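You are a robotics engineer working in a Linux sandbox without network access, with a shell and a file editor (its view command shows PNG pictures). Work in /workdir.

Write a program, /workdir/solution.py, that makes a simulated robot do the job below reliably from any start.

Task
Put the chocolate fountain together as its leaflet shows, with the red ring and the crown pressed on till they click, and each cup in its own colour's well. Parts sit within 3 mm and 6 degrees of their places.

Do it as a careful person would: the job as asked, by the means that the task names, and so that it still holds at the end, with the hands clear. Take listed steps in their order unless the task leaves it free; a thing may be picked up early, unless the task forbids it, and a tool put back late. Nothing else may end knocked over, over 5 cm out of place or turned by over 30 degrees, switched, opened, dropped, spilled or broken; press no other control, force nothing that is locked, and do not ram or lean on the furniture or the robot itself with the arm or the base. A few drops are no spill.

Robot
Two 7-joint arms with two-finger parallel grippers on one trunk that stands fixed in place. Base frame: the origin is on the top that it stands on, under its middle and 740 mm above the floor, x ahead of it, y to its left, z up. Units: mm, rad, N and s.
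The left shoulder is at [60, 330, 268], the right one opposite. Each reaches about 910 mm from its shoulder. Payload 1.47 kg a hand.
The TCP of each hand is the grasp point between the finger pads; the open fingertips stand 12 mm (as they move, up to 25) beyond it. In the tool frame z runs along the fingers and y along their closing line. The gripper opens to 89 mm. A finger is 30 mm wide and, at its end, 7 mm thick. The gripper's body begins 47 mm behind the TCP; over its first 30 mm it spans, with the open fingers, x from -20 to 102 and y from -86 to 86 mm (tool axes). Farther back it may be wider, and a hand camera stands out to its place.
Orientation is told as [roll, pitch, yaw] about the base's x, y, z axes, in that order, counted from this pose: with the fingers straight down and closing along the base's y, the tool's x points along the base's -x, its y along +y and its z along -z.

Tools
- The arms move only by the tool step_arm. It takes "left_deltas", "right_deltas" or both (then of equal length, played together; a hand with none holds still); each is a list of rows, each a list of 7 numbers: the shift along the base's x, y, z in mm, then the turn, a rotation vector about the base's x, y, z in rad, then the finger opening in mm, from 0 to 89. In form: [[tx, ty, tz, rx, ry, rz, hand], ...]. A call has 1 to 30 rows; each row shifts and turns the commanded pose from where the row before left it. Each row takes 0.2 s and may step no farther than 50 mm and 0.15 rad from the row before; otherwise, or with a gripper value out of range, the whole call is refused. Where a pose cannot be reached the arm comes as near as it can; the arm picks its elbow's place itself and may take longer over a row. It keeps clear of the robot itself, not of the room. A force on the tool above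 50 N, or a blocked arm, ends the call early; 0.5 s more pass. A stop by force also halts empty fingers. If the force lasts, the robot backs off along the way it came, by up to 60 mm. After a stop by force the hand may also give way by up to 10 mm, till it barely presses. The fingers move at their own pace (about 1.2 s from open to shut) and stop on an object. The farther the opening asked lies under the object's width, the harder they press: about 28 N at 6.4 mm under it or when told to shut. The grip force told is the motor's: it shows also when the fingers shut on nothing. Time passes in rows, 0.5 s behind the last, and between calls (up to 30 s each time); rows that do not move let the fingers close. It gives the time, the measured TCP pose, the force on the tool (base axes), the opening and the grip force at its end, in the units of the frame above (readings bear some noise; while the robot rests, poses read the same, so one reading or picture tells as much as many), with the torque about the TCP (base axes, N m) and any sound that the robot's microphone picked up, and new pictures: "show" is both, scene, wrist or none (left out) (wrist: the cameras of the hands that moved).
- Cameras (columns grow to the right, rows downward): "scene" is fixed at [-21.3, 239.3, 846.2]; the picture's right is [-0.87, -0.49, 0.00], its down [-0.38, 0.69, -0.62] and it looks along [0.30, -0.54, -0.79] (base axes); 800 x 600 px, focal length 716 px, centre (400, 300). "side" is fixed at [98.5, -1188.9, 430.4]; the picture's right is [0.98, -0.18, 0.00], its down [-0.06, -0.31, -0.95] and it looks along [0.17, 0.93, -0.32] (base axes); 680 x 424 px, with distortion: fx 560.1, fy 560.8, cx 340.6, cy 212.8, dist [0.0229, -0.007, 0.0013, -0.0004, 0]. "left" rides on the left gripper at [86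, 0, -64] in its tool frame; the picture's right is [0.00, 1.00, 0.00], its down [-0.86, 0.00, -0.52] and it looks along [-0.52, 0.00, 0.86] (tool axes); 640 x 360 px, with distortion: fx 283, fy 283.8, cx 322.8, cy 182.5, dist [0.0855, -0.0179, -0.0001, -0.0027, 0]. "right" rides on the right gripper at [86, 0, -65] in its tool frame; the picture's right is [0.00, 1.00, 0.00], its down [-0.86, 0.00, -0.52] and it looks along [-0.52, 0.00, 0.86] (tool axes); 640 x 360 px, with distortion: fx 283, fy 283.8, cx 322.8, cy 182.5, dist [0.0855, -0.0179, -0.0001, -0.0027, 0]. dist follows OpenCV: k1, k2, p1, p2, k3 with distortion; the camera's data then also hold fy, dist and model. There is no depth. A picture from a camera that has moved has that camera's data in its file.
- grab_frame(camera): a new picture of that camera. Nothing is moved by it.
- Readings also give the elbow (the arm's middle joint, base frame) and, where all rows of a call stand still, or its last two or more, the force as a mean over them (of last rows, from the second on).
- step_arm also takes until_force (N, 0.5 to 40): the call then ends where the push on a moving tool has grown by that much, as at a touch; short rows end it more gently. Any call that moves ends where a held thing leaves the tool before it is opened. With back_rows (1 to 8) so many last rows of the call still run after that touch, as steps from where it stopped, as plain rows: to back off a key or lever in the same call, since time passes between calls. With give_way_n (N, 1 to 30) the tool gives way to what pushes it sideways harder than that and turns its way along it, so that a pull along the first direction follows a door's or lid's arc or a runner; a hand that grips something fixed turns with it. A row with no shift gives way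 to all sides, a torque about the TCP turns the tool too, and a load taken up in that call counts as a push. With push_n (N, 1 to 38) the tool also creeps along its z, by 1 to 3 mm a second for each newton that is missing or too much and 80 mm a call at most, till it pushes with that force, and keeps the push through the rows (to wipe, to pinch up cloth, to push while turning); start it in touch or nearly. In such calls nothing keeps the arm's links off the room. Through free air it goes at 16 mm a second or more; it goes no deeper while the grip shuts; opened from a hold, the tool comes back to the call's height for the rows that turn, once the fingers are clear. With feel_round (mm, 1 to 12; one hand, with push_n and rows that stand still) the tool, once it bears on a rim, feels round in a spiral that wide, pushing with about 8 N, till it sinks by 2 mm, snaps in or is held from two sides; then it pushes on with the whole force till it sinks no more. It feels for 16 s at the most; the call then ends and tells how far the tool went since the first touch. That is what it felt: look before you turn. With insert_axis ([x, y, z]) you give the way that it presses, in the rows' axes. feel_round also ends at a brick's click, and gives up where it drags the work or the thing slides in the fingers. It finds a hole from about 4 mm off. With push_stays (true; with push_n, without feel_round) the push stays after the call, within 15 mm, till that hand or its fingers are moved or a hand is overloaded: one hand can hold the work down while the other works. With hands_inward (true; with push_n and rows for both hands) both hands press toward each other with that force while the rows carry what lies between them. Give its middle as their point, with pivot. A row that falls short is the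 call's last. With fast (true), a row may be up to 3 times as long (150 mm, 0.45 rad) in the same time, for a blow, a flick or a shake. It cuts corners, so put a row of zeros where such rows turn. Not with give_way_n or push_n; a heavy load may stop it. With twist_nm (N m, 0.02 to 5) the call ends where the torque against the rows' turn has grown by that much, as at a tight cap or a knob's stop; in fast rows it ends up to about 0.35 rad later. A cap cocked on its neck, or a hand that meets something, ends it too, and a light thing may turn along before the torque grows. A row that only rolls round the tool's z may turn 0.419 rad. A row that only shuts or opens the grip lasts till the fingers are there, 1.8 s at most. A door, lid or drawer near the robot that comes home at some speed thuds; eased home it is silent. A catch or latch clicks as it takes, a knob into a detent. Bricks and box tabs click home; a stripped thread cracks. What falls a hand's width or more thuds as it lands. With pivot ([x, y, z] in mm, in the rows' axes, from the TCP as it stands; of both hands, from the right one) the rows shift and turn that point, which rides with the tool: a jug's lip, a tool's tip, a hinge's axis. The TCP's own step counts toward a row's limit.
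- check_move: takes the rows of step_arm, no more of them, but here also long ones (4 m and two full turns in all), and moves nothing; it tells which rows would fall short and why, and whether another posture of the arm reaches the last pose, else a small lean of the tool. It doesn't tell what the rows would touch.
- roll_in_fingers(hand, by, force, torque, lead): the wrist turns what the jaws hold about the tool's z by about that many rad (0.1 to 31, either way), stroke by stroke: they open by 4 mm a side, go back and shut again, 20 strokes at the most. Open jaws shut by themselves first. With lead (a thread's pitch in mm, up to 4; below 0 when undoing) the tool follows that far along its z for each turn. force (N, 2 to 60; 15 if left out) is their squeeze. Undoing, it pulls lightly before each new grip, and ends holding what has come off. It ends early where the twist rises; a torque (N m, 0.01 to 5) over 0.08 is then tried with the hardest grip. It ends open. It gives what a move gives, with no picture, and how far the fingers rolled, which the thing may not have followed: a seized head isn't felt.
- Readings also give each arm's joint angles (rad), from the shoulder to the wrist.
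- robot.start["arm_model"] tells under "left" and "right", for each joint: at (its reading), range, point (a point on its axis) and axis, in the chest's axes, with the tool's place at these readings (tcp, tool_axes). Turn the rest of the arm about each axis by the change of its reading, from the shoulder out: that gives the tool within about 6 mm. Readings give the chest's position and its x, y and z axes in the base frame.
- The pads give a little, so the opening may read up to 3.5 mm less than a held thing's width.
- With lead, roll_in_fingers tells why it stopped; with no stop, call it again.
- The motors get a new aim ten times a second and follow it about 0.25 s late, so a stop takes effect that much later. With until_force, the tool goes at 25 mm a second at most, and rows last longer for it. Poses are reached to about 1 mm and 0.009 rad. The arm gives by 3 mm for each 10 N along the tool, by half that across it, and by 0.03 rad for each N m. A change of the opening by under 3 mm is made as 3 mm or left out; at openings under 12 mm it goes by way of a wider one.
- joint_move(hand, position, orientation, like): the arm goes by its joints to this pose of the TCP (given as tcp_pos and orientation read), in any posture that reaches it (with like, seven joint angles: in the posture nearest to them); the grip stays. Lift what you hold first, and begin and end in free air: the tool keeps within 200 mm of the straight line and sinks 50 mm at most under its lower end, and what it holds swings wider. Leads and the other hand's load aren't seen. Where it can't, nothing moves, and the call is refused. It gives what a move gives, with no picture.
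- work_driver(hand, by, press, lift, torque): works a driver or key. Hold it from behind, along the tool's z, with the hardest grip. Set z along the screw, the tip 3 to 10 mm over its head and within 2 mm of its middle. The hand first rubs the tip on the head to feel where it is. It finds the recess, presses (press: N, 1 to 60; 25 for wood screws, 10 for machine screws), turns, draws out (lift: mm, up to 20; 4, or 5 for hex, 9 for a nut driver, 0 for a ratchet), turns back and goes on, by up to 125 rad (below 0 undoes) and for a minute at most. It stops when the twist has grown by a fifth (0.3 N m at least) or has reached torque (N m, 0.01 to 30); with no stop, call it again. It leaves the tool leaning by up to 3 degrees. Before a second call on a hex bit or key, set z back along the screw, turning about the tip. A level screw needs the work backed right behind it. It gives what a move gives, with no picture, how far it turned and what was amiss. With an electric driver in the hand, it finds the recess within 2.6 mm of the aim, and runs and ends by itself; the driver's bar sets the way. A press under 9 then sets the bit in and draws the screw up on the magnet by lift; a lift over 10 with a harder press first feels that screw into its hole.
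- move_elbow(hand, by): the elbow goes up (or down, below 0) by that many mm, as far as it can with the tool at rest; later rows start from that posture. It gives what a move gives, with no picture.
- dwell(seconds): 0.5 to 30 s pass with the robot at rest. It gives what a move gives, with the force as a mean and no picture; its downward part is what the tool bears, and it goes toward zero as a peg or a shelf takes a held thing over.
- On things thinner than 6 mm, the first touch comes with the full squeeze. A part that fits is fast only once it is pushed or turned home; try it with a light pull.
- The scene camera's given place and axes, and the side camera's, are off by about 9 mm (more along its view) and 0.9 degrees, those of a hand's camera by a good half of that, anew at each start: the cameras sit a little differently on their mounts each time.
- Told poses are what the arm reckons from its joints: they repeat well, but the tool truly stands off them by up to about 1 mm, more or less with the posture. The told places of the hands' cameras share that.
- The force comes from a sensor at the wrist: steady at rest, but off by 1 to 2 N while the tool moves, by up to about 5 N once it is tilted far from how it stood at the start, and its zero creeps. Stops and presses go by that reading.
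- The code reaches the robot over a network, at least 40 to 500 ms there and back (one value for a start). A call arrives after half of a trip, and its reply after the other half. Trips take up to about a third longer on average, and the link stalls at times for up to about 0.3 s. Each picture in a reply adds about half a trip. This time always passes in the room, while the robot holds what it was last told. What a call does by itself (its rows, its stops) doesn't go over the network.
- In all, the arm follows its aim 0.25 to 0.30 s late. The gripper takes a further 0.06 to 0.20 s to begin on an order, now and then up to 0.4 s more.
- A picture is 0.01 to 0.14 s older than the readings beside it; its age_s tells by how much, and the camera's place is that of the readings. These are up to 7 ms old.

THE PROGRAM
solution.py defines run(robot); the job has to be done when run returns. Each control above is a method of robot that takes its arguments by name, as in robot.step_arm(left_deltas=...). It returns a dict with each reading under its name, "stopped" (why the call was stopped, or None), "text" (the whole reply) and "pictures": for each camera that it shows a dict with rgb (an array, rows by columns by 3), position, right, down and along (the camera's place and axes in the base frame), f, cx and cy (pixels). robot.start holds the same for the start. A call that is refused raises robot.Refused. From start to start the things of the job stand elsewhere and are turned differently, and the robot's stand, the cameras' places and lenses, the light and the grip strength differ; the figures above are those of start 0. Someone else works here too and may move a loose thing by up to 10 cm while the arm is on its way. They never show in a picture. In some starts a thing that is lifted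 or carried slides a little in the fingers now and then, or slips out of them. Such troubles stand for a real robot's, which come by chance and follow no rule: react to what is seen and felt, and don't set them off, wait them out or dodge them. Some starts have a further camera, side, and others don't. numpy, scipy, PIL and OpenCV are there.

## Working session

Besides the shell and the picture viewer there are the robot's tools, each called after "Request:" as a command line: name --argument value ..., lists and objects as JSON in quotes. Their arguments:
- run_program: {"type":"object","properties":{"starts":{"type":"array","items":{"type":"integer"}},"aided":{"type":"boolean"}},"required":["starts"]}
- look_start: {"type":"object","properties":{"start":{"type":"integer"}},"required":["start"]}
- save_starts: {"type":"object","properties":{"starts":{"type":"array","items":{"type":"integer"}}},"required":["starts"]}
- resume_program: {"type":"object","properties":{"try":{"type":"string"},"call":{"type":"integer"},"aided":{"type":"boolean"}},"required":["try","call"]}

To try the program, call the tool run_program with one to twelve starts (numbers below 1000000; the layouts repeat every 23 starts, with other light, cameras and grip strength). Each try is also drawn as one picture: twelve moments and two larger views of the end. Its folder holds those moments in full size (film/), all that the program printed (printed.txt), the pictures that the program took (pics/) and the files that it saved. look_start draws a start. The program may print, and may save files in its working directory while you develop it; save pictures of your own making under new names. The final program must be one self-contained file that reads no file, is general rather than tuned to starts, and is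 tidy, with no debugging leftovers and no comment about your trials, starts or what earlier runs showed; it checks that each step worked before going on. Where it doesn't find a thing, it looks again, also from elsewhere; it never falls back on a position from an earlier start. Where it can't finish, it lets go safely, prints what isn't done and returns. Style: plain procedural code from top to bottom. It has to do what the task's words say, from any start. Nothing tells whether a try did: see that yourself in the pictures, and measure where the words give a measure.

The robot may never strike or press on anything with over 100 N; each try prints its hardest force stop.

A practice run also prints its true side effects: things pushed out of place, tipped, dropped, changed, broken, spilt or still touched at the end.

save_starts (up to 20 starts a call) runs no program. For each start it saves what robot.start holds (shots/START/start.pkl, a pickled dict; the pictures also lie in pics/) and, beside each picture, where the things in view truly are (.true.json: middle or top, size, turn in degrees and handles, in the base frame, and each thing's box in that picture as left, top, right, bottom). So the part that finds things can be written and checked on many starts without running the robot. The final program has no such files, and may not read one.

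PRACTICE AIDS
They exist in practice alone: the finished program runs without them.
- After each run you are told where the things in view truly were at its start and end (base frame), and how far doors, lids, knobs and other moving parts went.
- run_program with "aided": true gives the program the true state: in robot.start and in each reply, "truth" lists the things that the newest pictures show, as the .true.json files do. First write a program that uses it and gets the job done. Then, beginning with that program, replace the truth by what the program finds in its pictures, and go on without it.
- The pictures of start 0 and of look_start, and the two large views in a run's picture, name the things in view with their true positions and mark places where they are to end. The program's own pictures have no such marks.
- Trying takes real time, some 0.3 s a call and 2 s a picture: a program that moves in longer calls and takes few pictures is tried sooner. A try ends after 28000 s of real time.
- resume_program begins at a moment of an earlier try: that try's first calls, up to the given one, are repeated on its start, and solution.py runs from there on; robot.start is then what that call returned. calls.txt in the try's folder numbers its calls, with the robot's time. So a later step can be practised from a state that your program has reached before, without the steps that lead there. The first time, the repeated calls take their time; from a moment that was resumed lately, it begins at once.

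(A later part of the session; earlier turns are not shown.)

Request:
run_program --starts '[23,24,25,26,27,28,29,30,31,32,33,34]' --aided true

```text
start 23: the program ran to its end; ended at 54 s after 27 calls; force stops 0; side effects: none; picture: runs/018_start23/film.png
truly, at the start (base frame, mm): fountain base middle [211.0, -206.0, 44.0], turned -90.0 degrees; fountain bowl middle [190.0, -21.0, 14.0], turned 172.0 degrees; fountain auger middle [283.0, -482.0, 61.0], turned -94.0 degrees; fountain tower middle [410.0, -407.0, 68.0], turned -138.0 degrees; large fountain tier middle [181.0, -434.0, 14.0], turned 150.0 degrees; medium fountain tier middle [360.0, -70.0, 14.0], turned -90.0 degrees; small fountain tier middle [354.0, -169.0, 14.0], turned -92.0 degrees; topping cup middle [300.0, -407.0, 17.0], turned -74.0 degrees; topping cup middle [393.0, -521.0, 17.0], turned 121.0 degrees; topping cup middle [311.0, -346.0, 17.0], turned -93.0 degrees; sealing ring middle [410.0, 27.0, 5.0], turned 5.0 degrees; fountain crown middle [364.0, -271.0, 12.0], turned -80.0 degrees; spinner crank middle [714.0, -100.0, 288.0], turned to 0.0 degrees (shut 0.0, open 360.0); salad oil bottle middle [720.0, 80.0, 259.0], turned 170.0 degrees; fountain leaflet middle [578.0, -330.0, 133.0], turned -88.0 degrees; bee guard middle [412.0, 170.0, 7.0], turned -90.0 degrees
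truly, at the end (base frame, mm): fountain base middle [211.0, -206.0, 44.0], turned -90.0 degrees; fountain bowl middle [190.0, -21.0, 14.0], turned 172.0 degrees; fountain auger middle [283.0, -482.0, 61.0], turned -94.0 degrees; fountain tower middle [410.0, -407.0, 68.0], turned -138.0 degrees; large fountain tier middle [181.0, -434.0, 14.0], turned 150.0 degrees; medium fountain tier middle [360.0, -70.0, 14.0], turned -90.0 degrees; small fountain tier middle [354.0, -169.0, 14.0], turned -92.0 degrees; topping cup middle [300.0, -407.0, 17.0], turned -74.0 degrees; topping cup middle [393.0, -521.0, 17.0], turned 121.0 degrees; topping cup middle [311.0, -346.0, 17.0], turned -93.0 degrees; sealing ring middle [410.0, 27.0, 5.0], turned 5.0 degrees; fountain crown middle [364.0, -271.0, 12.0], turned -80.0 degrees; feeder flower middle [356.0, 162.0, 5.0], turned -39.0 degrees; bee guard middle [412.0, 170.0, 7.0], turned -90.0 degrees; feeder flower middle [355.0, 222.0, 5.0], turned -56.0 degrees; bee guard middle [412.0, 225.0, 7.0], turned -90.0 degrees
truly, parts that move: spinner crank turns from 0 (shut) to 360 (open) degrees: 0 at the start, 0 to 0 on the way, 0 at the end
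29 0 [[-1.02 -1.07 -0.59  2.58 -0.08  1.45 -1.35]]
True
64 0 [[-0.82  0.14 -0.03  1.68  0.29  1.67 -2.45]]
True
22 0 [[ 0.35 -0.39 -0.67  2.13 -0.12  1.77 -2.85]]
True
22 0 [[-0.79  0.39  1.06  1.53 -0.22  1.85 -2.85]]
True
22 0 [[-1.35  0.57  2.18  2.09 -0.34  1.85 -2.85]]
True
48 10 [[-0.12 -1.22  0.36  2.64  0.76  1.88 -1.95]]
True
64 0 [[ 0.63  0.35  0.25  1.41 -0.37  1.74  2.45]]
True
64 0 [[ 0.66  0.54  0.31  1.15  0.16  1.8  -2.35]]
True

start 24: the program ran to its end; ended at 47 s after 27 calls; force stops 0; side effects: none; picture: runs/018_start24/film.png
truly, at the start (base frame, mm): fountain base middle [258.0, -75.0, 44.0], turned -176.0 degrees; fountain bowl middle [92.0, 149.0, 14.0], turned -100.0 degrees; fountain auger middle [368.0, -330.0, 61.0], turned -73.0 degrees; fountain tower middle [454.0, -269.0, 68.0], turned -15.0 degrees; large fountain tier middle [237.0, -283.0, 14.0], turned 55.0 degrees; medium fountain tier middle [434.0, 120.0, 14.0], turned -38.0 degrees; small fountain tier middle [432.0, -24.0, 14.0], turned -118.0 degrees; topping cup middle [449.0, -345.0, 17.0], turned 127.0 degrees; topping cup middle [493.0, -181.0, 17.0], turned -114.0 degrees; topping cup middle [407.0, -191.0, 17.0], turned -2.0 degrees; sealing ring middle [555.0, 141.0, 5.0], turned 100.0 degrees; fountain crown middle [455.0, -115.0, 12.0], turned -90.0 degrees; spinner crank middle [764.0, 50.0, 288.0], turned to 0.0 degrees (shut 0.0, open 360.0); fountain leaflet middle [637.0, -171.0, 133.0], turned -91.0 degrees; feeder flower middle [406.0, 312.0, 5.0], turned -39.0 degrees; bee guard middle [462.0, 320.0, 7.0], turned -90.0 degrees
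truly, at the end (base frame, mm): fountain base middle [258.0, -75.0, 44.0], turned -176.0 degrees; fountain bowl middle [92.0, 149.0, 14.0], turned -100.0 degrees; fountain auger middle [368.0, -330.0, 61.0], turned -73.0 degrees; fountain tower middle [454.0, -269.0, 68.0], turned -15.0 degrees; large fountain tier middle [237.0, -283.0, 14.0], turned 55.0 degrees; medium fountain tier middle [434.0, 120.0, 14.0], turned -38.0 degrees; small fountain tier middle [432.0, -24.0, 14.0], turned -118.0 degrees; topping cup middle [449.0, -345.0, 17.0], turned 127.0 degrees; topping cup middle [493.0, -181.0, 17.0], turned -114.0 degrees; topping cup middle [407.0, -191.0, 17.0], turned -2.0 degrees; sealing ring middle [555.0, 141.0, 5.0], turned 100.0 degrees; fountain crown middle [455.0, -115.0, 12.0], turned -90.0 degrees; feeder flower middle [406.0, 312.0, 5.0], turned -39.0 degrees; bee guard middle [462.0, 320.0, 7.0], turned -90.0 degrees; perch ring middle [280.0, 380.0, 12.0], turned -90.0 degrees; feeder flower middle [405.0, 433.0, 5.0], turned -73.0 degrees
truly, parts that move: spinner crank turns from 0 (shut) to 360 (open) degrees: 0 at the start, 0 to 0 on the way, 0 at the end
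30 0 [[-1.91 -0.83 -0.02  2.55  0.41  1.58 -1.95]]
True
64 0 [[-0.82  0.14 -0.03  1.68  0.29  1.67 -2.45]]
True
22 0 [[ 0.35 -0.39 -0.67  2.13 -0.12  1.77 -2.85]]
True
22 0 [[-0.79  0.39  1.06  1.53 -0.22  1.85 -2.85]]
True
22 0 [[-1.35  0.57  2.18  2.09 -0.34  1.85 -2.85]]
True
48 10 [[-0.12 -1.22  0.36  2.64  0.76  1.88 -1.95]]
True
64 0 [[ 0.63  0.35  0.25  1.41 -0.37  1.74  2.45]]
True
64 0 [[ 0.66  0.54  0.31  1.15  0.16  1.8  -2.35]]
True

start 25: the program ran to its end; ended at 50 s after 26 calls; force stops 0; side effects: none; picture: runs/018_start25/film.png
truly, at the start (base frame, mm): fountain base middle [298.0, -270.0, 44.0], turned -90.0 degrees; fountain bowl middle [186.0, -100.0, 14.0], turned -93.0 degrees; fountain auger middle [287.0, -575.0, 61.0], turned -104.0 degrees; fountain tower middle [461.0, -321.0, 68.0], turned -81.0 degrees; large fountain tier middle [182.0, -438.0, 14.0], turned 9.0 degrees; medium fountain tier middle [448.0, 11.0, 14.0], turned 11.0 degrees; small fountain tier middle [368.0, -103.0, 14.0], turned 101.0 degrees; topping cup middle [478.0, -421.0, 17.0], turned -6.0 degrees; topping cup middle [480.0, -526.0, 17.0], turned -101.0 degrees; topping cup middle [357.0, -390.0, 17.0], turned -89.0 degrees; sealing ring middle [306.0, -9.0, 5.0], turned -81.0 degrees; fountain crown middle [351.0, -460.0, 12.0], turned 7.0 degrees; lid middle [770.0, 30.0, 354.0], turned 170.0 degrees; salad oil bottle middle [770.0, 30.0, 259.0], turned 170.0 degrees; fountain leaflet middle [634.0, -380.0, 133.0], turned -90.0 degrees; bee guard middle [462.0, 120.0, 7.0], turned -90.0 degrees
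truly, at the end (base frame, mm): fountain base middle [298.0, -270.0, 44.0], turned -90.0 degrees; fountain bowl middle [186.0, -100.0, 14.0], turned -93.0 degrees; fountain auger middle [287.0, -575.0, 61.0], turned -104.0 degrees; fountain tower middle [461.0, -321.0, 68.0], turned -81.0 degrees; large fountain tier middle [182.0, -438.0, 14.0], turned 9.0 degrees; medium fountain tier middle [448.0, 11.0, 14.0], turned 11.0 degrees; small fountain tier middle [368.0, -103.0, 14.0], turned 101.0 degrees; topping cup middle [478.0, -421.0, 17.0], turned -6.0 degrees; topping cup middle [480.0, -526.0, 17.0], turned -101.0 degrees; topping cup middle [357.0, -390.0, 17.0], turned -89.0 degrees; sealing ring middle [306.0, -9.0, 5.0], turned -81.0 degrees; fountain crown middle [351.0, -460.0, 12.0], turned 7.0 degrees; feeder flower middle [406.0, 112.0, 5.0], turned -39.0 degrees; perch ring middle [280.0, 180.0, 12.0], turned -90.0 degrees; feeder flower middle [405.0, 172.0, 5.0], turned -56.0 degrees; bee guard middle [462.0, 120.0, 7.0], turned -90.0 degrees
30 0 [[-1.91 -0.83 -0.02  2.55  0.41  1.58 -1.95]]
True
64 0 [[-0.82  0.14 -0.03  1.68  0.29  1.67 -2.45]]
True
22 0 [[ 0.35 -0.39 -0.67  2.13 -0.12  1.77 -2.85]]
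True
22 0 [[-0.79  0.39  1.06  1.53 -0.22  1.85 -2.85]]
True
22 0 [[-1.35  0.57  2.18  2.09 -0.34  1.85 -2.85]]
True
48 10 [[-0.12 -1.22  0.36  2.64  0.76  1.88 -1.95]]
True
64 0 [[ 0.63  0.35  0.25  1.41 -0.37  1.74  2.45]]
True
64 0 [[ 0.66  0.54  0.31  1.15  0.16  1.8  -2.35]]
True

start 26: the program ran to its end; ended at 51 s after 27 calls; force stops 0; side effects: none; picture: runs/018_start26/film.png
truly, at the start (base frame, mm): fountain base middle [231.0, -309.0, 44.0], turned -98.0 degrees; fountain bowl middle [182.0, -90.0, 14.0], turned -152.0 degrees; fountain auger middle [352.0, -549.0, 61.0], turned -109.0 degrees; fountain tower middle [232.0, -617.0, 68.0], turned -94.0 degrees; large fountain tier middle [134.0, -503.0, 14.0], turned -65.0 degrees; medium fountain tier middle [345.0, -146.0, 14.0], turned 3.0 degrees; small fountain tier middle [395.0, -260.0, 14.0], turned -92.0 degrees; topping cup middle [420.0, -573.0, 17.0], turned 148.0 degrees; topping cup middle [318.0, -460.0, 17.0], turned -90.0 degrees; topping cup middle [503.0, -140.0, 17.0], turned -81.0 degrees; sealing ring middle [359.0, -6.0, 5.0], turned 81.0 degrees; fountain crown middle [405.0, -381.0, 12.0], turned 51.0 degrees; lid middle [720.0, -20.0, 354.0], turned 170.0 degrees; salad oil bottle middle [720.0, -20.0, 259.0], turned 170.0 degrees; spinner crank middle [714.0, -200.0, 288.0], turned to 0.0 degrees (shut 0.0, open 360.0); bee guard middle [412.0, 70.0, 7.0], turned -90.0 degrees
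truly, at the end (base frame, mm): fountain base middle [231.0, -309.0, 44.0], turned -98.0 degrees; fountain bowl middle [182.0, -90.0, 14.0], turned -152.0 degrees; fountain auger middle [352.0, -549.0, 61.0], turned -109.0 degrees; fountain tower middle [232.0, -617.0, 68.0], turned -94.0 degrees; large fountain tier middle [134.0, -503.0, 14.0], turned -65.0 degrees; medium fountain tier middle [345.0, -146.0, 14.0], turned 3.0 degrees; small fountain tier middle [395.0, -260.0, 14.0], turned -92.0 degrees; topping cup middle [420.0, -573.0, 17.0], turned 148.0 degrees; topping cup middle [318.0, -460.0, 17.0], turned -90.0 degrees; topping cup middle [503.0, -140.0, 17.0], turned -81.0 degrees; sealing ring middle [359.0, -6.0, 5.0], turned 81.0 degrees; fountain crown middle [405.0, -381.0, 12.0], turned 51.0 degrees; feeder flower middle [355.0, 122.0, 5.0], turned -56.0 degrees; bee guard middle [412.0, 125.0, 7.0], turned -90.0 degrees; feeder flower middle [356.0, 62.0, 5.0], turned -39.0 degrees; feeder flower middle [355.0, 183.0, 5.0], turned -73.0 degrees
truly, parts that move: spinner crank turns from 0 (shut) to 360 (open) degrees: 0 at the start, 0 to 0 on the way, 0 at the end
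29 0 [[-1.02 -1.07 -0.59  2.58 -0.08  1.45 -1.35]]
True
64 0 [[-0.82  0.14 -0.03  1.68  0.29  1.67 -2.45]]
True
22 0 [[ 0.35 -0.39 -0.67  2.13 -0.12  1.77 -2.85]]
True
22 0 [[-0.79  0.39  1.06  1.53 -0.22  1.85 -2.85]]
True
22 0 [[-1.35  0.57  2.18  2.09 -0.34  1.85 -2.85]]
True
48 10 [[-0.12 -1.22  0.36  2.64  0.76  1.88 -1.95]]
True
64 0 [[ 0.63  0.35  0.25  1.41 -0.37  1.74  2.45]]
True
64 0 [[ 0.66  0.54  0.31  1.15  0.16  1.8  -2.35]]
True

start 27: the program ran to its end; ended at 53 s after 27 calls; force stops 0; side effects: none; picture: runs/018_start27/film.png
truly, at the start (base frame, mm): fountain base middle [248.0, -320.0, 44.0], turned -90.0 degrees; fountain bowl middle [170.0, -91.0, 14.0], turned -68.0 degrees; fountain auger middle [345.0, -581.0, 61.0], turned -97.0 degrees; fountain tower middle [411.0, -573.0, 68.0], turned -79.0 degrees; large fountain tier middle [69.0, -467.0, 14.0], turned -116.0 degrees; medium fountain tier middle [346.0, -112.0, 14.0], turned -14.0 degrees; small fountain tier middle [400.0, -276.0, 14.0], turned 109.0 degrees; topping cup middle [250.0, -604.0, 17.0], turned 28.0 degrees; topping cup middle [393.0, -392.0, 17.0], turned -44.0 degrees; topping cup middle [199.0, -456.0, 17.0], turned -2.0 degrees; sealing ring middle [364.0, -16.0, 5.0], turned 119.0 degrees; fountain crown middle [448.0, -80.0, 12.0], turned 54.0 degrees; lid middle [720.0, -20.0, 354.0], turned 170.0 degrees; salad oil bottle middle [720.0, -20.0, 259.0], turned 170.0 degrees; spinner crank middle [714.0, -200.0, 288.0], turned to 0.0 degrees (shut 0.0, open 360.0); bee guard middle [412.0, 70.0, 7.0], turned -90.0 degrees
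truly, at the end (base frame, mm): fountain base middle [248.0, -320.0, 44.0], turned -90.0 degrees; fountain bowl middle [170.0, -91.0, 14.0], turned -68.0 degrees; fountain auger middle [345.0, -581.0, 61.0], turned -97.0 degrees; fountain tower middle [411.0, -573.0, 68.0], turned -79.0 degrees; large fountain tier middle [69.0, -467.0, 14.0], turned -116.0 degrees; medium fountain tier middle [346.0, -112.0, 14.0], turned -14.0 degrees; small fountain tier middle [400.0, -276.0, 14.0], turned 109.0 degrees; topping cup middle [250.0, -604.0, 17.0], turned 28.0 degrees; topping cup middle [393.0, -392.0, 17.0], turned -44.0 degrees; topping cup middle [199.0, -456.0, 17.0], turned -2.0 degrees; sealing ring middle [364.0, -16.0, 5.0], turned 119.0 degrees; fountain crown middle [448.0, -80.0, 12.0], turned 54.0 degrees; feeder flower middle [355.0, 122.0, 5.0], turned -56.0 degrees; bee guard middle [412.0, 125.0, 7.0], turned -90.0 degrees; feeder flower middle [356.0, 62.0, 5.0], turned -39.0 degrees; feeder flower middle [355.0, 183.0, 5.0], turned -73.0 degrees
truly, parts that move: spinner crank turns from 0 (shut) to 360 (open) degrees: 0 at the start, 0 to 0 on the way, 0 at the end
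29 0 [[-1.02 -1.07 -0.59  2.58 -0.08  1.45 -1.35]]
True
64 0 [[-0.82  0.14 -0.03  1.68  0.29  1.67 -2.45]]
True
22 0 [[ 0.35 -0.39 -0.67  2.13 -0.12  1.77 -2.85]]
True
22 0 [[-0.79  0.39  1.06  1.53 -0.22  1.85 -2.85]]
True
22 0 [[-1.35  0.57  2.18  2.09 -0.34  1.85 -2.85]]
True
48 10 [[-0.12 -1.22  0.36  2.64  0.76  1.88 -1.95]]
True
64 0 [[ 0.63  0.35  0.25  1.41 -0.37  1.74  2.45]]
True
64 0 [[ 0.66  0.54  0.31  1.15  0.16  1.8  -2.35]]
True

start 28: the program ran to its end; ended at 47 s after 27 calls; force stops 0; side effects: none; picture: runs/018_start28/film.png
truly, at the start (base frame, mm): fountain base middle [270.0, -272.0, 44.0], turned -85.0 degrees; fountain bowl middle [243.0, -89.0, 14.0], turned -88.0 degrees; fountain auger middle [336.0, -558.0, 61.0], turned -70.0 degrees; fountain tower middle [350.0, -439.0, 68.0], turned -4.0 degrees; large fountain tier middle [221.0, -505.0, 14.0], turned -133.0 degrees; medium fountain tier middle [538.0, -54.0, 14.0], turned 110.0 degrees; small fountain tier middle [469.0, -181.0, 14.0], turned 158.0 degrees; topping cup middle [447.0, -553.0, 17.0], turned 16.0 degrees; topping cup middle [406.0, -368.0, 17.0], turned 176.0 degrees; topping cup middle [376.0, -105.0, 17.0], turned -6.0 degrees; sealing ring middle [404.0, 41.0, 5.0], turned 30.0 degrees; fountain crown middle [446.0, -304.0, 12.0], turned 0.0 degrees; bee guard middle [462.0, 120.0, 7.0], turned -90.0 degrees; feeder flower middle [406.0, 112.0, 5.0], turned -39.0 degrees; salad oil bottle middle [770.0, 30.0, 259.0], turned 170.0 degrees; bee guard middle [462.0, 175.0, 7.0], turned -90.0 degrees
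truly, at the end (base frame, mm): fountain base middle [270.0, -272.0, 44.0], turned -85.0 degrees; fountain bowl middle [243.0, -89.0, 14.0], turned -88.0 degrees; fountain auger middle [336.0, -558.0, 61.0], turned -70.0 degrees; fountain tower middle [350.0, -439.0, 68.0], turned -4.0 degrees; large fountain tier middle [221.0, -505.0, 14.0], turned -133.0 degrees; medium fountain tier middle [538.0, -54.0, 14.0], turned 110.0 degrees; small fountain tier middle [469.0, -181.0, 14.0], turned 158.0 degrees; topping cup middle [447.0, -553.0, 17.0], turned 16.0 degrees; topping cup middle [406.0, -368.0, 17.0], turned 176.0 degrees; topping cup middle [376.0, -105.0, 17.0], turned -6.0 degrees; sealing ring middle [404.0, 41.0, 5.0], turned 30.0 degrees; fountain crown middle [446.0, -304.0, 12.0], turned 0.0 degrees; feeder flower middle [406.0, 112.0, 5.0], turned -39.0 degrees; perch ring middle [280.0, 180.0, 12.0], turned -90.0 degrees; feeder flower middle [405.0, 172.0, 5.0], turned -56.0 degrees; bee guard middle [462.0, 120.0, 7.0], turned -90.0 degrees
truly, parts that move: spinner crank turns from 0 (shut) to 360 (open) degrees: 0 at the start, 0 to 0 on the way, 0 at the end
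29 0 [[-1.02 -1.07 -0.59  2.58 -0.08  1.45 -1.35]]
True
64 0 [[-0.82  0.14 -0.03  1.68  0.29  1.67 -2.45]]
True
22 0 [[ 0.35 -0.39 -0.67  2.13 -0.12  1.77 -2.85]]
True
22 0 [[-0.79  0.39  1.06  1.53 -0.22  1.85 -2.85]]
True
22 0 [[-1.35  0.57  2.18  2.09 -0.34  1.85 -2.85]]
True
48 10 [[-0.12 -1.22  0.36  2.64  0.76  1.88 -1.95]]
True
64 0 [[ 0.63  0.35  0.25  1.41 -0.37  1.74  2.45]]
True
64 0 [[ 0.66  0.54  0.31  1.15  0.16  1.8  -2.35]]
True

start 29: the program ran to its end; ended at 44 s after 27 calls; force stops 0; side effects: none; picture: runs/018_start29/film.png
truly, at the start (base frame, mm): fountain base middle [314.0, -271.0, 44.0], turned -93.0 degrees; fountain bowl middle [167.0, -5.0, 14.0], turned -16.0 degrees; fountain auger middle [364.0, -569.0, 61.0], turned -93.0 degrees; fountain tower middle [459.0, -522.0, 68.0], turned 6.0 degrees; large fountain tier middle [151.0, -495.0, 14.0], turned -135.0 degrees; medium fountain tier middle [410.0, -120.0, 14.0], turned -90.0 degrees; small fountain tier middle [480.0, -218.0, 14.0], turned -91.0 degrees; topping cup middle [468.0, -297.0, 17.0], turned -136.0 degrees; topping cup middle [304.0, -470.0, 17.0], turned 105.0 degrees; topping cup middle [400.0, -404.0, 17.0], turned 162.0 degrees; sealing ring middle [549.0, -92.0, 5.0], turned 27.0 degrees; fountain crown middle [303.0, -110.0, 12.0], turned 171.0 degrees; spinner crank middle [764.0, -150.0, 288.0], turned to 0.0 degrees (shut 0.0, open 360.0); salad oil bottle middle [770.0, 30.0, 259.0], turned 170.0 degrees; lid middle [770.0, 30.0, 354.0], turned 170.0 degrees; fountain leaflet middle [634.0, -380.0, 133.0], turned -90.0 degrees
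truly, at the end (base frame, mm): fountain base middle [314.0, -271.0, 44.0], turned -93.0 degrees; fountain bowl middle [167.0, -5.0, 14.0], turned -16.0 degrees; fountain auger middle [364.0, -569.0, 61.0], turned -93.0 degrees; fountain tower middle [459.0, -522.0, 68.0], turned 6.0 degrees; large fountain tier middle [151.0, -495.0, 14.0], turned -135.0 degrees; medium fountain tier middle [410.0, -120.0, 14.0], turned -90.0 degrees; small fountain tier middle [480.0, -218.0, 14.0], turned -91.0 degrees; topping cup middle [468.0, -297.0, 17.0], turned -136.0 degrees; topping cup middle [304.0, -470.0, 17.0], turned 105.0 degrees; topping cup middle [400.0, -404.0, 17.0], turned 162.0 degrees; sealing ring middle [549.0, -92.0, 5.0], turned 27.0 degrees; fountain crown middle [303.0, -110.0, 12.0], turned 171.0 degrees; feeder flower middle [406.0, 112.0, 5.0], turned -39.0 degrees; perch ring middle [280.0, 180.0, 12.0], turned -90.0 degrees; feeder flower middle [405.0, 172.0, 5.0], turned -56.0 degrees; bee guard middle [462.0, 120.0, 7.0], turned -90.0 degrees
truly, parts that move: spinner crank turns from 0 (shut) to 360 (open) degrees: 0 at the start, 0 to 0 on the way, 0 at the end
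29 0 [[-1.02 -1.07 -0.59  2.58 -0.08  1.45 -1.35]]
True
64 0 [[-0.82  0.14 -0.03  1.68  0.29  1.67 -2.45]]
True
22 0 [[ 0.35 -0.39 -0.67  2.13 -0.12  1.77 -2.85]]
True
22 0 [[-0.79  0.39  1.06  1.53 -0.22  1.85 -2.85]]
True
22 0 [[-1.35  0.57  2.18  2.09 -0.34  1.85 -2.85]]
True
48 10 [[-0.12 -1.22  0.36  2.64  0.76  1.88 -1.95]]
True
64 0 [[ 0.63  0.35  0.25  1.41 -0.37  1.74  2.45]]
True
64 0 [[ 0.66  0.54  0.31  1.15  0.16  1.8  -2.35]]
True

start 30: the program ran to its end; ended at 50 s after 27 calls; force stops 0; side effects: none; picture: runs/018_start30/film.png
truly, at the start (base frame, mm): fountain base middle [211.0, -314.0, 44.0], turned -178.0 degrees; fountain bowl middle [195.0, -26.0, 14.0], turned 52.0 degrees; fountain auger middle [386.0, -522.0, 61.0], turned -76.0 degrees; fountain tower middle [372.0, -445.0, 68.0], turned 35.0 degrees; large fountain tier middle [260.0, -488.0, 14.0], turned -88.0 degrees; medium fountain tier middle [362.0, -103.0, 14.0], turned -88.0 degrees; small fountain tier middle [356.0, -266.0, 14.0], turned 12.0 degrees; topping cup middle [464.0, -396.0, 17.0], turned 83.0 degrees; topping cup middle [488.0, -578.0, 17.0], turned -25.0 degrees; topping cup middle [449.0, -498.0, 17.0], turned 168.0 degrees; sealing ring middle [566.0, -101.0, 5.0], turned -151.0 degrees; fountain crown middle [471.0, -314.0, 12.0], turned -89.0 degrees; spinner crank middle [764.0, -150.0, 288.0], turned to 0.0 degrees (shut 0.0, open 360.0); salad oil bottle middle [770.0, 30.0, 259.0], turned 170.0 degrees; bee guard middle [462.0, 120.0, 7.0], turned -90.0 degrees; feeder flower middle [406.0, 112.0, 5.0], turned -39.0 degrees
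truly, at the end (base frame, mm): fountain base middle [211.0, -314.0, 44.0], turned -178.0 degrees; fountain bowl middle [195.0, -26.0, 14.0], turned 52.0 degrees; fountain auger middle [386.0, -522.0, 61.0], turned -76.0 degrees; fountain tower middle [372.0, -445.0, 68.0], turned 35.0 degrees; large fountain tier middle [260.0, -488.0, 14.0], turned -88.0 degrees; medium fountain tier middle [362.0, -103.0, 14.0], turned -88.0 degrees; small fountain tier middle [356.0, -266.0, 14.0], turned 12.0 degrees; topping cup middle [464.0, -396.0, 17.0], turned 83.0 degrees; topping cup middle [488.0, -578.0, 17.0], turned -25.0 degrees; topping cup middle [449.0, -498.0, 17.0], turned 168.0 degrees; sealing ring middle [566.0, -101.0, 5.0], turned -151.0 degrees; fountain crown middle [471.0, -314.0, 12.0], turned -89.0 degrees; feeder flower middle [406.0, 112.0, 5.0], turned -39.0 degrees; perch ring middle [280.0, 180.0, 12.0], turned -90.0 degrees; feeder flower middle [405.0, 172.0, 5.0], turned -56.0 degrees; bee guard middle [462.0, 120.0, 7.0], turned -90.0 degrees
truly, parts that move: spinner crank turns from 0 (shut) to 360 (open) degrees: 0 at the start, 0 to 0 on the way, 0 at the end
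29 0 [[-1.02 -1.07 -0.59  2.58 -0.08  1.45 -1.35]]
True
64 0 [[-0.82  0.14 -0.03  1.68  0.29  1.67 -2.45]]
True
22 0 [[ 0.35 -0.39 -0.67  2.13 -0.12  1.77 -2.85]]
True
22 0 [[-0.79  0.39  1.06  1.53 -0.22  1.85 -2.85]]
True
22 0 [[-1.35  0.57  2.18  2.09 -0.34  1.85 -2.85]]
True
48 10 [[-0.12 -1.22  0.36  2.64  0.76  1.88 -1.95]]
True
64 0 [[ 0.63  0.35  0.25  1.41 -0.37  1.74  2.45]]
True
64 0 [[ 0.66  0.54  0.31  1.15  0.16  1.8  -2.35]]
True

start 31: the program ran to its end; ended at 52 s after 27 calls; force stops 0; side effects: none; picture: runs/018_start31/film.png
truly, at the start (base frame, mm): fountain base middle [235.0, -316.0, 44.0], turned -92.0 degrees; fountain bowl middle [191.0, -45.0, 14.0], turned -177.0 degrees; fountain auger middle [395.0, -586.0, 61.0], turned -97.0 degrees; fountain tower middle [317.0, -531.0, 68.0], turned -5.0 degrees; large fountain tier middle [64.0, -532.0, 14.0], turned -169.0 degrees; medium fountain tier middle [366.0, -158.0, 14.0], turned -73.0 degrees; small fountain tier middle [416.0, -273.0, 14.0], turned -92.0 degrees; topping cup middle [201.0, -528.0, 17.0], turned -35.0 degrees; topping cup middle [420.0, -509.0, 17.0], turned 52.0 degrees; topping cup middle [318.0, -458.0, 17.0], turned -84.0 degrees; sealing ring middle [231.0, -170.0, 5.0], turned -175.0 degrees; fountain crown middle [373.0, -360.0, 12.0], turned -99.0 degrees; lid middle [720.0, -20.0, 354.0], turned 170.0 degrees; salad oil bottle middle [720.0, -20.0, 259.0], turned 170.0 degrees; bee guard middle [412.0, 70.0, 7.0], turned -90.0 degrees; feeder flower middle [356.0, 62.0, 5.0], turned -39.0 degrees
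truly, at the end (base frame, mm): fountain base middle [235.0, -316.0, 44.0], turned -92.0 degrees; fountain bowl middle [191.0, -45.0, 14.0], turned -177.0 degrees; fountain auger middle [395.0, -586.0, 61.0], turned -97.0 degrees; fountain tower middle [317.0, -531.0, 68.0], turned -5.0 degrees; large fountain tier middle [64.0, -532.0, 14.0], turned -169.0 degrees; medium fountain tier middle [366.0, -158.0, 14.0], turned -73.0 degrees; small fountain tier middle [416.0, -273.0, 14.0], turned -92.0 degrees; topping cup middle [201.0, -528.0, 17.0], turned -35.0 degrees; topping cup middle [420.0, -509.0, 17.0], turned 52.0 degrees; topping cup middle [318.0, -458.0, 17.0], turned -84.0 degrees; sealing ring middle [231.0, -170.0, 5.0], turned -175.0 degrees; fountain crown middle [373.0, -360.0, 12.0], turned -99.0 degrees; feeder flower middle [355.0, 122.0, 5.0], turned -56.0 degrees; bee guard middle [412.0, 125.0, 7.0], turned -90.0 degrees; feeder flower middle [356.0, 62.0, 5.0], turned -39.0 degrees; bee guard middle [412.0, 70.0, 7.0], turned -90.0 degrees
truly, parts that move: spinner crank turns from 0 (shut) to 360 (open) degrees: 0 at the start, 0 to 0 on the way, 0 at the end
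29 0 [[-1.02 -1.07 -0.59  2.58 -0.08  1.45 -1.35]]
True
64 0 [[-0.82  0.14 -0.03  1.68  0.29  1.67 -2.45]]
True
22 0 [[ 0.35 -0.39 -0.67  2.13 -0.12  1.77 -2.85]]
True
22 0 [[-0.79  0.39  1.06  1.53 -0.22  1.85 -2.85]]
True
22 0 [[-1.35  0.57  2.18  2.09 -0.34  1.85 -2.85]]
True
48 10 [[-0.12 -1.22  0.36  2.64  0.76  1.88 -1.95]]
True
64 0 [[ 0.63  0.35  0.25  1.41 -0.37  1.74  2.45]]
True
64 0 [[ 0.66  0.54  0.31  1.15  0.16  1.8  -2.35]]
True

start 32: the program ran to its end; ended at 49 s after 27 calls; force stops 0; side effects: none; picture: runs/018_start32/film.png
truly, at the start (base frame, mm): fountain base middle [317.0, -288.0, 44.0], turned -90.0 degrees; fountain bowl middle [271.0, -99.0, 14.0], turned -86.0 degrees; fountain auger middle [295.0, -427.0, 61.0], turned -122.0 degrees; fountain tower middle [396.0, -478.0, 68.0], turned 4.0 degrees; large fountain tier middle [178.0, -510.0, 14.0], turned -163.0 degrees; medium fountain tier middle [472.0, -119.0, 14.0], turned -89.0 degrees; small fountain tier middle [468.0, -238.0, 14.0], turned -92.0 degrees; topping cup middle [394.0, -552.0, 17.0], turned 13.0 degrees; topping cup middle [471.0, -464.0, 17.0], turned 143.0 degrees; topping cup middle [165.0, -260.0, 17.0], turned -139.0 degrees; sealing ring middle [473.0, -1.0, 5.0], turned 31.0 degrees; fountain crown middle [477.0, -362.0, 12.0], turned -93.0 degrees; fountain leaflet middle [628.0, -374.0, 133.0], turned -90.0 degrees; feeder flower middle [406.0, 112.0, 5.0], turned -39.0 degrees; bee guard middle [462.0, 120.0, 7.0], turned -90.0 degrees; feeder flower middle [405.0, 172.0, 5.0], turned -56.0 degrees
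truly, at the end (base frame, mm): fountain base middle [317.0, -288.0, 44.0], turned -90.0 degrees; fountain bowl middle [271.0, -99.0, 14.0], turned -86.0 degrees; fountain auger middle [295.0, -427.0, 61.0], turned -122.0 degrees; fountain tower middle [396.0, -478.0, 68.0], turned 4.0 degrees; large fountain tier middle [178.0, -510.0, 14.0], turned -163.0 degrees; medium fountain tier middle [472.0, -119.0, 14.0], turned -89.0 degrees; small fountain tier middle [468.0, -238.0, 14.0], turned -92.0 degrees; topping cup middle [394.0, -552.0, 17.0], turned 13.0 degrees; topping cup middle [471.0, -464.0, 17.0], turned 143.0 degrees; topping cup middle [165.0, -260.0, 17.0], turned -139.0 degrees; sealing ring middle [473.0, -1.0, 5.0], turned 31.0 degrees; fountain crown middle [477.0, -362.0, 12.0], turned -93.0 degrees; feeder flower middle [406.0, 112.0, 5.0], turned -39.0 degrees; perch ring middle [280.0, 180.0, 12.0], turned -90.0 degrees; feeder flower middle [405.0, 172.0, 5.0], turned -56.0 degrees; bee guard middle [462.0, 120.0, 7.0], turned -90.0 degrees
truly, parts that move: spinner crank turns from 0 (shut) to 360 (open) degrees: 0 at the start, 0 to 0 on the way, 0 at the end
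29 0 [[-1.02 -1.07 -0.59  2.58 -0.08  1.45 -1.35]]
True
64 0 [[-0.82  0.14 -0.03  1.68  0.29  1.67 -2.45]]
True
22 0 [[ 0.35 -0.39 -0.67  2.13 -0.12  1.77 -2.85]]
True
22 0 [[-0.79  0.39  1.06  1.53 -0.22  1.85 -2.85]]
True
22 0 [[-1.35  0.57  2.18  2.09 -0.34  1.85 -2.85]]
True
48 10 [[-0.12 -1.22  0.36  2.64  0.76  1.88 -1.95]]
True
64 0 [[ 0.63  0.35  0.25  1.41 -0.37  1.74  2.45]]
True
64 0 [[ 0.66  0.54  0.31  1.15  0.16  1.8  -2.35]]
True

start 33: the program ran to its end; ended at 47 s after 26 calls; force stops 0; side effects: none; picture: runs/018_start33/film.png
truly, at the start (base frame, mm): fountain base middle [223.0, -287.0, 44.0], turned -87.0 degrees; fountain bowl middle [235.0, -91.0, 14.0], turned 87.0 degrees; fountain auger middle [310.0, -528.0, 61.0], turned -82.0 degrees; fountain tower middle [391.0, -549.0, 68.0], turned -168.0 degrees; large fountain tier middle [189.0, -558.0, 14.0], turned 134.0 degrees; medium fountain tier middle [364.0, -115.0, 14.0], turned -89.0 degrees; small fountain tier middle [409.0, -253.0, 14.0], turned 90.0 degrees; topping cup middle [82.0, -422.0, 17.0], turned 8.0 degrees; topping cup middle [412.0, -472.0, 17.0], turned 63.0 degrees; topping cup middle [265.0, -414.0, 17.0], turned -85.0 degrees; sealing ring middle [511.0, -124.0, 5.0], turned -115.0 degrees; fountain crown middle [400.0, -372.0, 12.0], turned -158.0 degrees; bee guard middle [412.0, 70.0, 7.0], turned -90.0 degrees; feeder flower middle [356.0, 62.0, 5.0], turned -39.0 degrees; salad oil bottle middle [720.0, -20.0, 259.0], turned 170.0 degrees; bee guard middle [412.0, 125.0, 7.0], turned -90.0 degrees
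truly, at the end (base frame, mm): fountain base middle [223.0, -287.0, 44.0], turned -87.0 degrees; fountain bowl middle [235.0, -91.0, 14.0], turned 87.0 degrees; fountain auger middle [310.0, -528.0, 61.0], turned -82.0 degrees; fountain tower middle [391.0, -549.0, 68.0], turned -168.0 degrees; large fountain tier middle [189.0, -558.0, 14.0], turned 134.0 degrees; medium fountain tier middle [364.0, -115.0, 14.0], turned -89.0 degrees; small fountain tier middle [409.0, -253.0, 14.0], turned 90.0 degrees; topping cup middle [82.0, -422.0, 17.0], turned 8.0 degrees; topping cup middle [412.0, -472.0, 17.0], turned 63.0 degrees; topping cup middle [265.0, -414.0, 17.0], turned -85.0 degrees; sealing ring middle [511.0, -124.0, 5.0], turned -115.0 degrees; fountain crown middle [400.0, -372.0, 12.0], turned -158.0 degrees; feeder flower middle [355.0, 122.0, 5.0], turned -56.0 degrees; bee guard middle [412.0, 125.0, 7.0], turned -90.0 degrees; feeder flower middle [356.0, 62.0, 5.0], turned -39.0 degrees; bee guard middle [412.0, 70.0, 7.0], turned -90.0 degrees
truly, parts that move: spinner crank turns from 0 (shut) to 360 (open) degrees: 0 at the start, 0 to 0 on the way, 0 at the end
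30 0 [[-1.91 -0.83 -0.02  2.55  0.41  1.58 -1.95]]
True
64 0 [[-0.82  0.14 -0.03  1.68  0.29  1.67 -2.45]]
True
22 0 [[ 0.35 -0.39 -0.67  2.13 -0.12  1.77 -2.85]]
True
22 0 [[-0.79  0.39  1.06  1.53 -0.22  1.85 -2.85]]
True
22 0 [[-1.35  0.57  2.18  2.09 -0.34  1.85 -2.85]]
True
48 10 [[-0.12 -1.22  0.36  2.64  0.76  1.88 -1.95]]
True
64 0 [[ 0.63  0.35  0.25  1.41 -0.37  1.74  2.45]]
True
64 0 [[ 0.66  0.54  0.31  1.15  0.16  1.8  -2.35]]
True

start 34: the program ran to its end; ended at 51 s after 27 calls; force stops 0; side effects: none; picture: runs/018_start34/film.png
truly, at the start (base frame, mm): fountain base middle [245.0, -400.0, 44.0], turned -85.0 degrees; fountain bowl middle [98.0, -183.0, 14.0], turned 75.0 degrees; fountain auger middle [339.0, -669.0, 61.0], turned -67.0 degrees; fountain tower middle [114.0, -641.0, 68.0], turned -180.0 degrees; large fountain tier middle [7.0, -520.0, 14.0], turned -89.0 degrees; medium fountain tier middle [266.0, -223.0, 14.0], turned -99.0 degrees; small fountain tier middle [452.0, -161.0, 14.0], turned 62.0 degrees; topping cup middle [387.0, -411.0, 17.0], turned 66.0 degrees; topping cup middle [364.0, -597.0, 17.0], turned -10.0 degrees; topping cup middle [387.0, -506.0, 17.0], turned 91.0 degrees; sealing ring middle [276.0, -98.0, 5.0], turned 135.0 degrees; fountain crown middle [257.0, -575.0, 12.0], turned -28.0 degrees; salad oil bottle middle [670.0, -70.0, 259.0], turned 170.0 degrees; lid middle [670.0, -70.0, 354.0], turned 170.0 degrees; bee guard middle [362.0, 20.0, 7.0], turned -90.0 degrees; bee guard middle [362.0, 75.0, 7.0], turned -90.0 degrees
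truly, at the end (base frame, mm): fountain base middle [245.0, -400.0, 44.0], turned -85.0 degrees; fountain bowl middle [98.0, -183.0, 14.0], turned 75.0 degrees; fountain auger middle [339.0, -669.0, 61.0], turned -67.0 degrees; fountain tower middle [114.0, -641.0, 68.0], turned -180.0 degrees; large fountain tier middle [7.0, -520.0, 14.0], turned -89.0 degrees; medium fountain tier middle [266.0, -223.0, 14.0], turned -99.0 degrees; small fountain tier middle [452.0, -161.0, 14.0], turned 62.0 degrees; topping cup middle [387.0, -411.0, 17.0], turned 66.0 degrees; topping cup middle [364.0, -597.0, 17.0], turned -10.0 degrees; topping cup middle [387.0, -506.0, 17.0], turned 91.0 degrees; sealing ring middle [276.0, -98.0, 5.0], turned 135.0 degrees; fountain crown middle [257.0, -575.0, 12.0], turned -28.0 degrees; bee guard middle [362.0, 130.0, 7.0], turned -90.0 degrees; bee guard middle [362.0, 75.0, 7.0], turned -90.0 degrees; feeder flower middle [305.0, 133.0, 5.0], turned -73.0 degrees; bee guard middle [362.0, 185.0, 7.0], turned -90.0 degrees
truly, parts that move: spinner crank turns from 0 (shut) to 360 (open) degrees: 0 at the start, 0 to 0 on the way, 0 at the end
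29 0 [[-1.02 -1.07 -0.59  2.58 -0.08  1.45 -1.35]]
True
64 0 [[-0.82  0.14 -0.03  1.68  0.29  1.67 -2.45]]
True
22 0 [[ 0.35 -0.39 -0.67  2.13 -0.12  1.77 -2.85]]
True
22 0 [[-0.79  0.39  1.06  1.53 -0.22  1.85 -2.85]]
True
22 0 [[-1.35  0.57  2.18  2.09 -0.34  1.85 -2.85]]
True
48 10 [[-0.12 -1.22  0.36  2.64  0.76  1.88 -1.95]]
True
64 0 [[ 0.63  0.35  0.25  1.41 -0.37  1.74  2.45]]
True
64 0 [[ 0.66  0.54  0.31  1.15  0.16  1.8  -2.35]]
True
```

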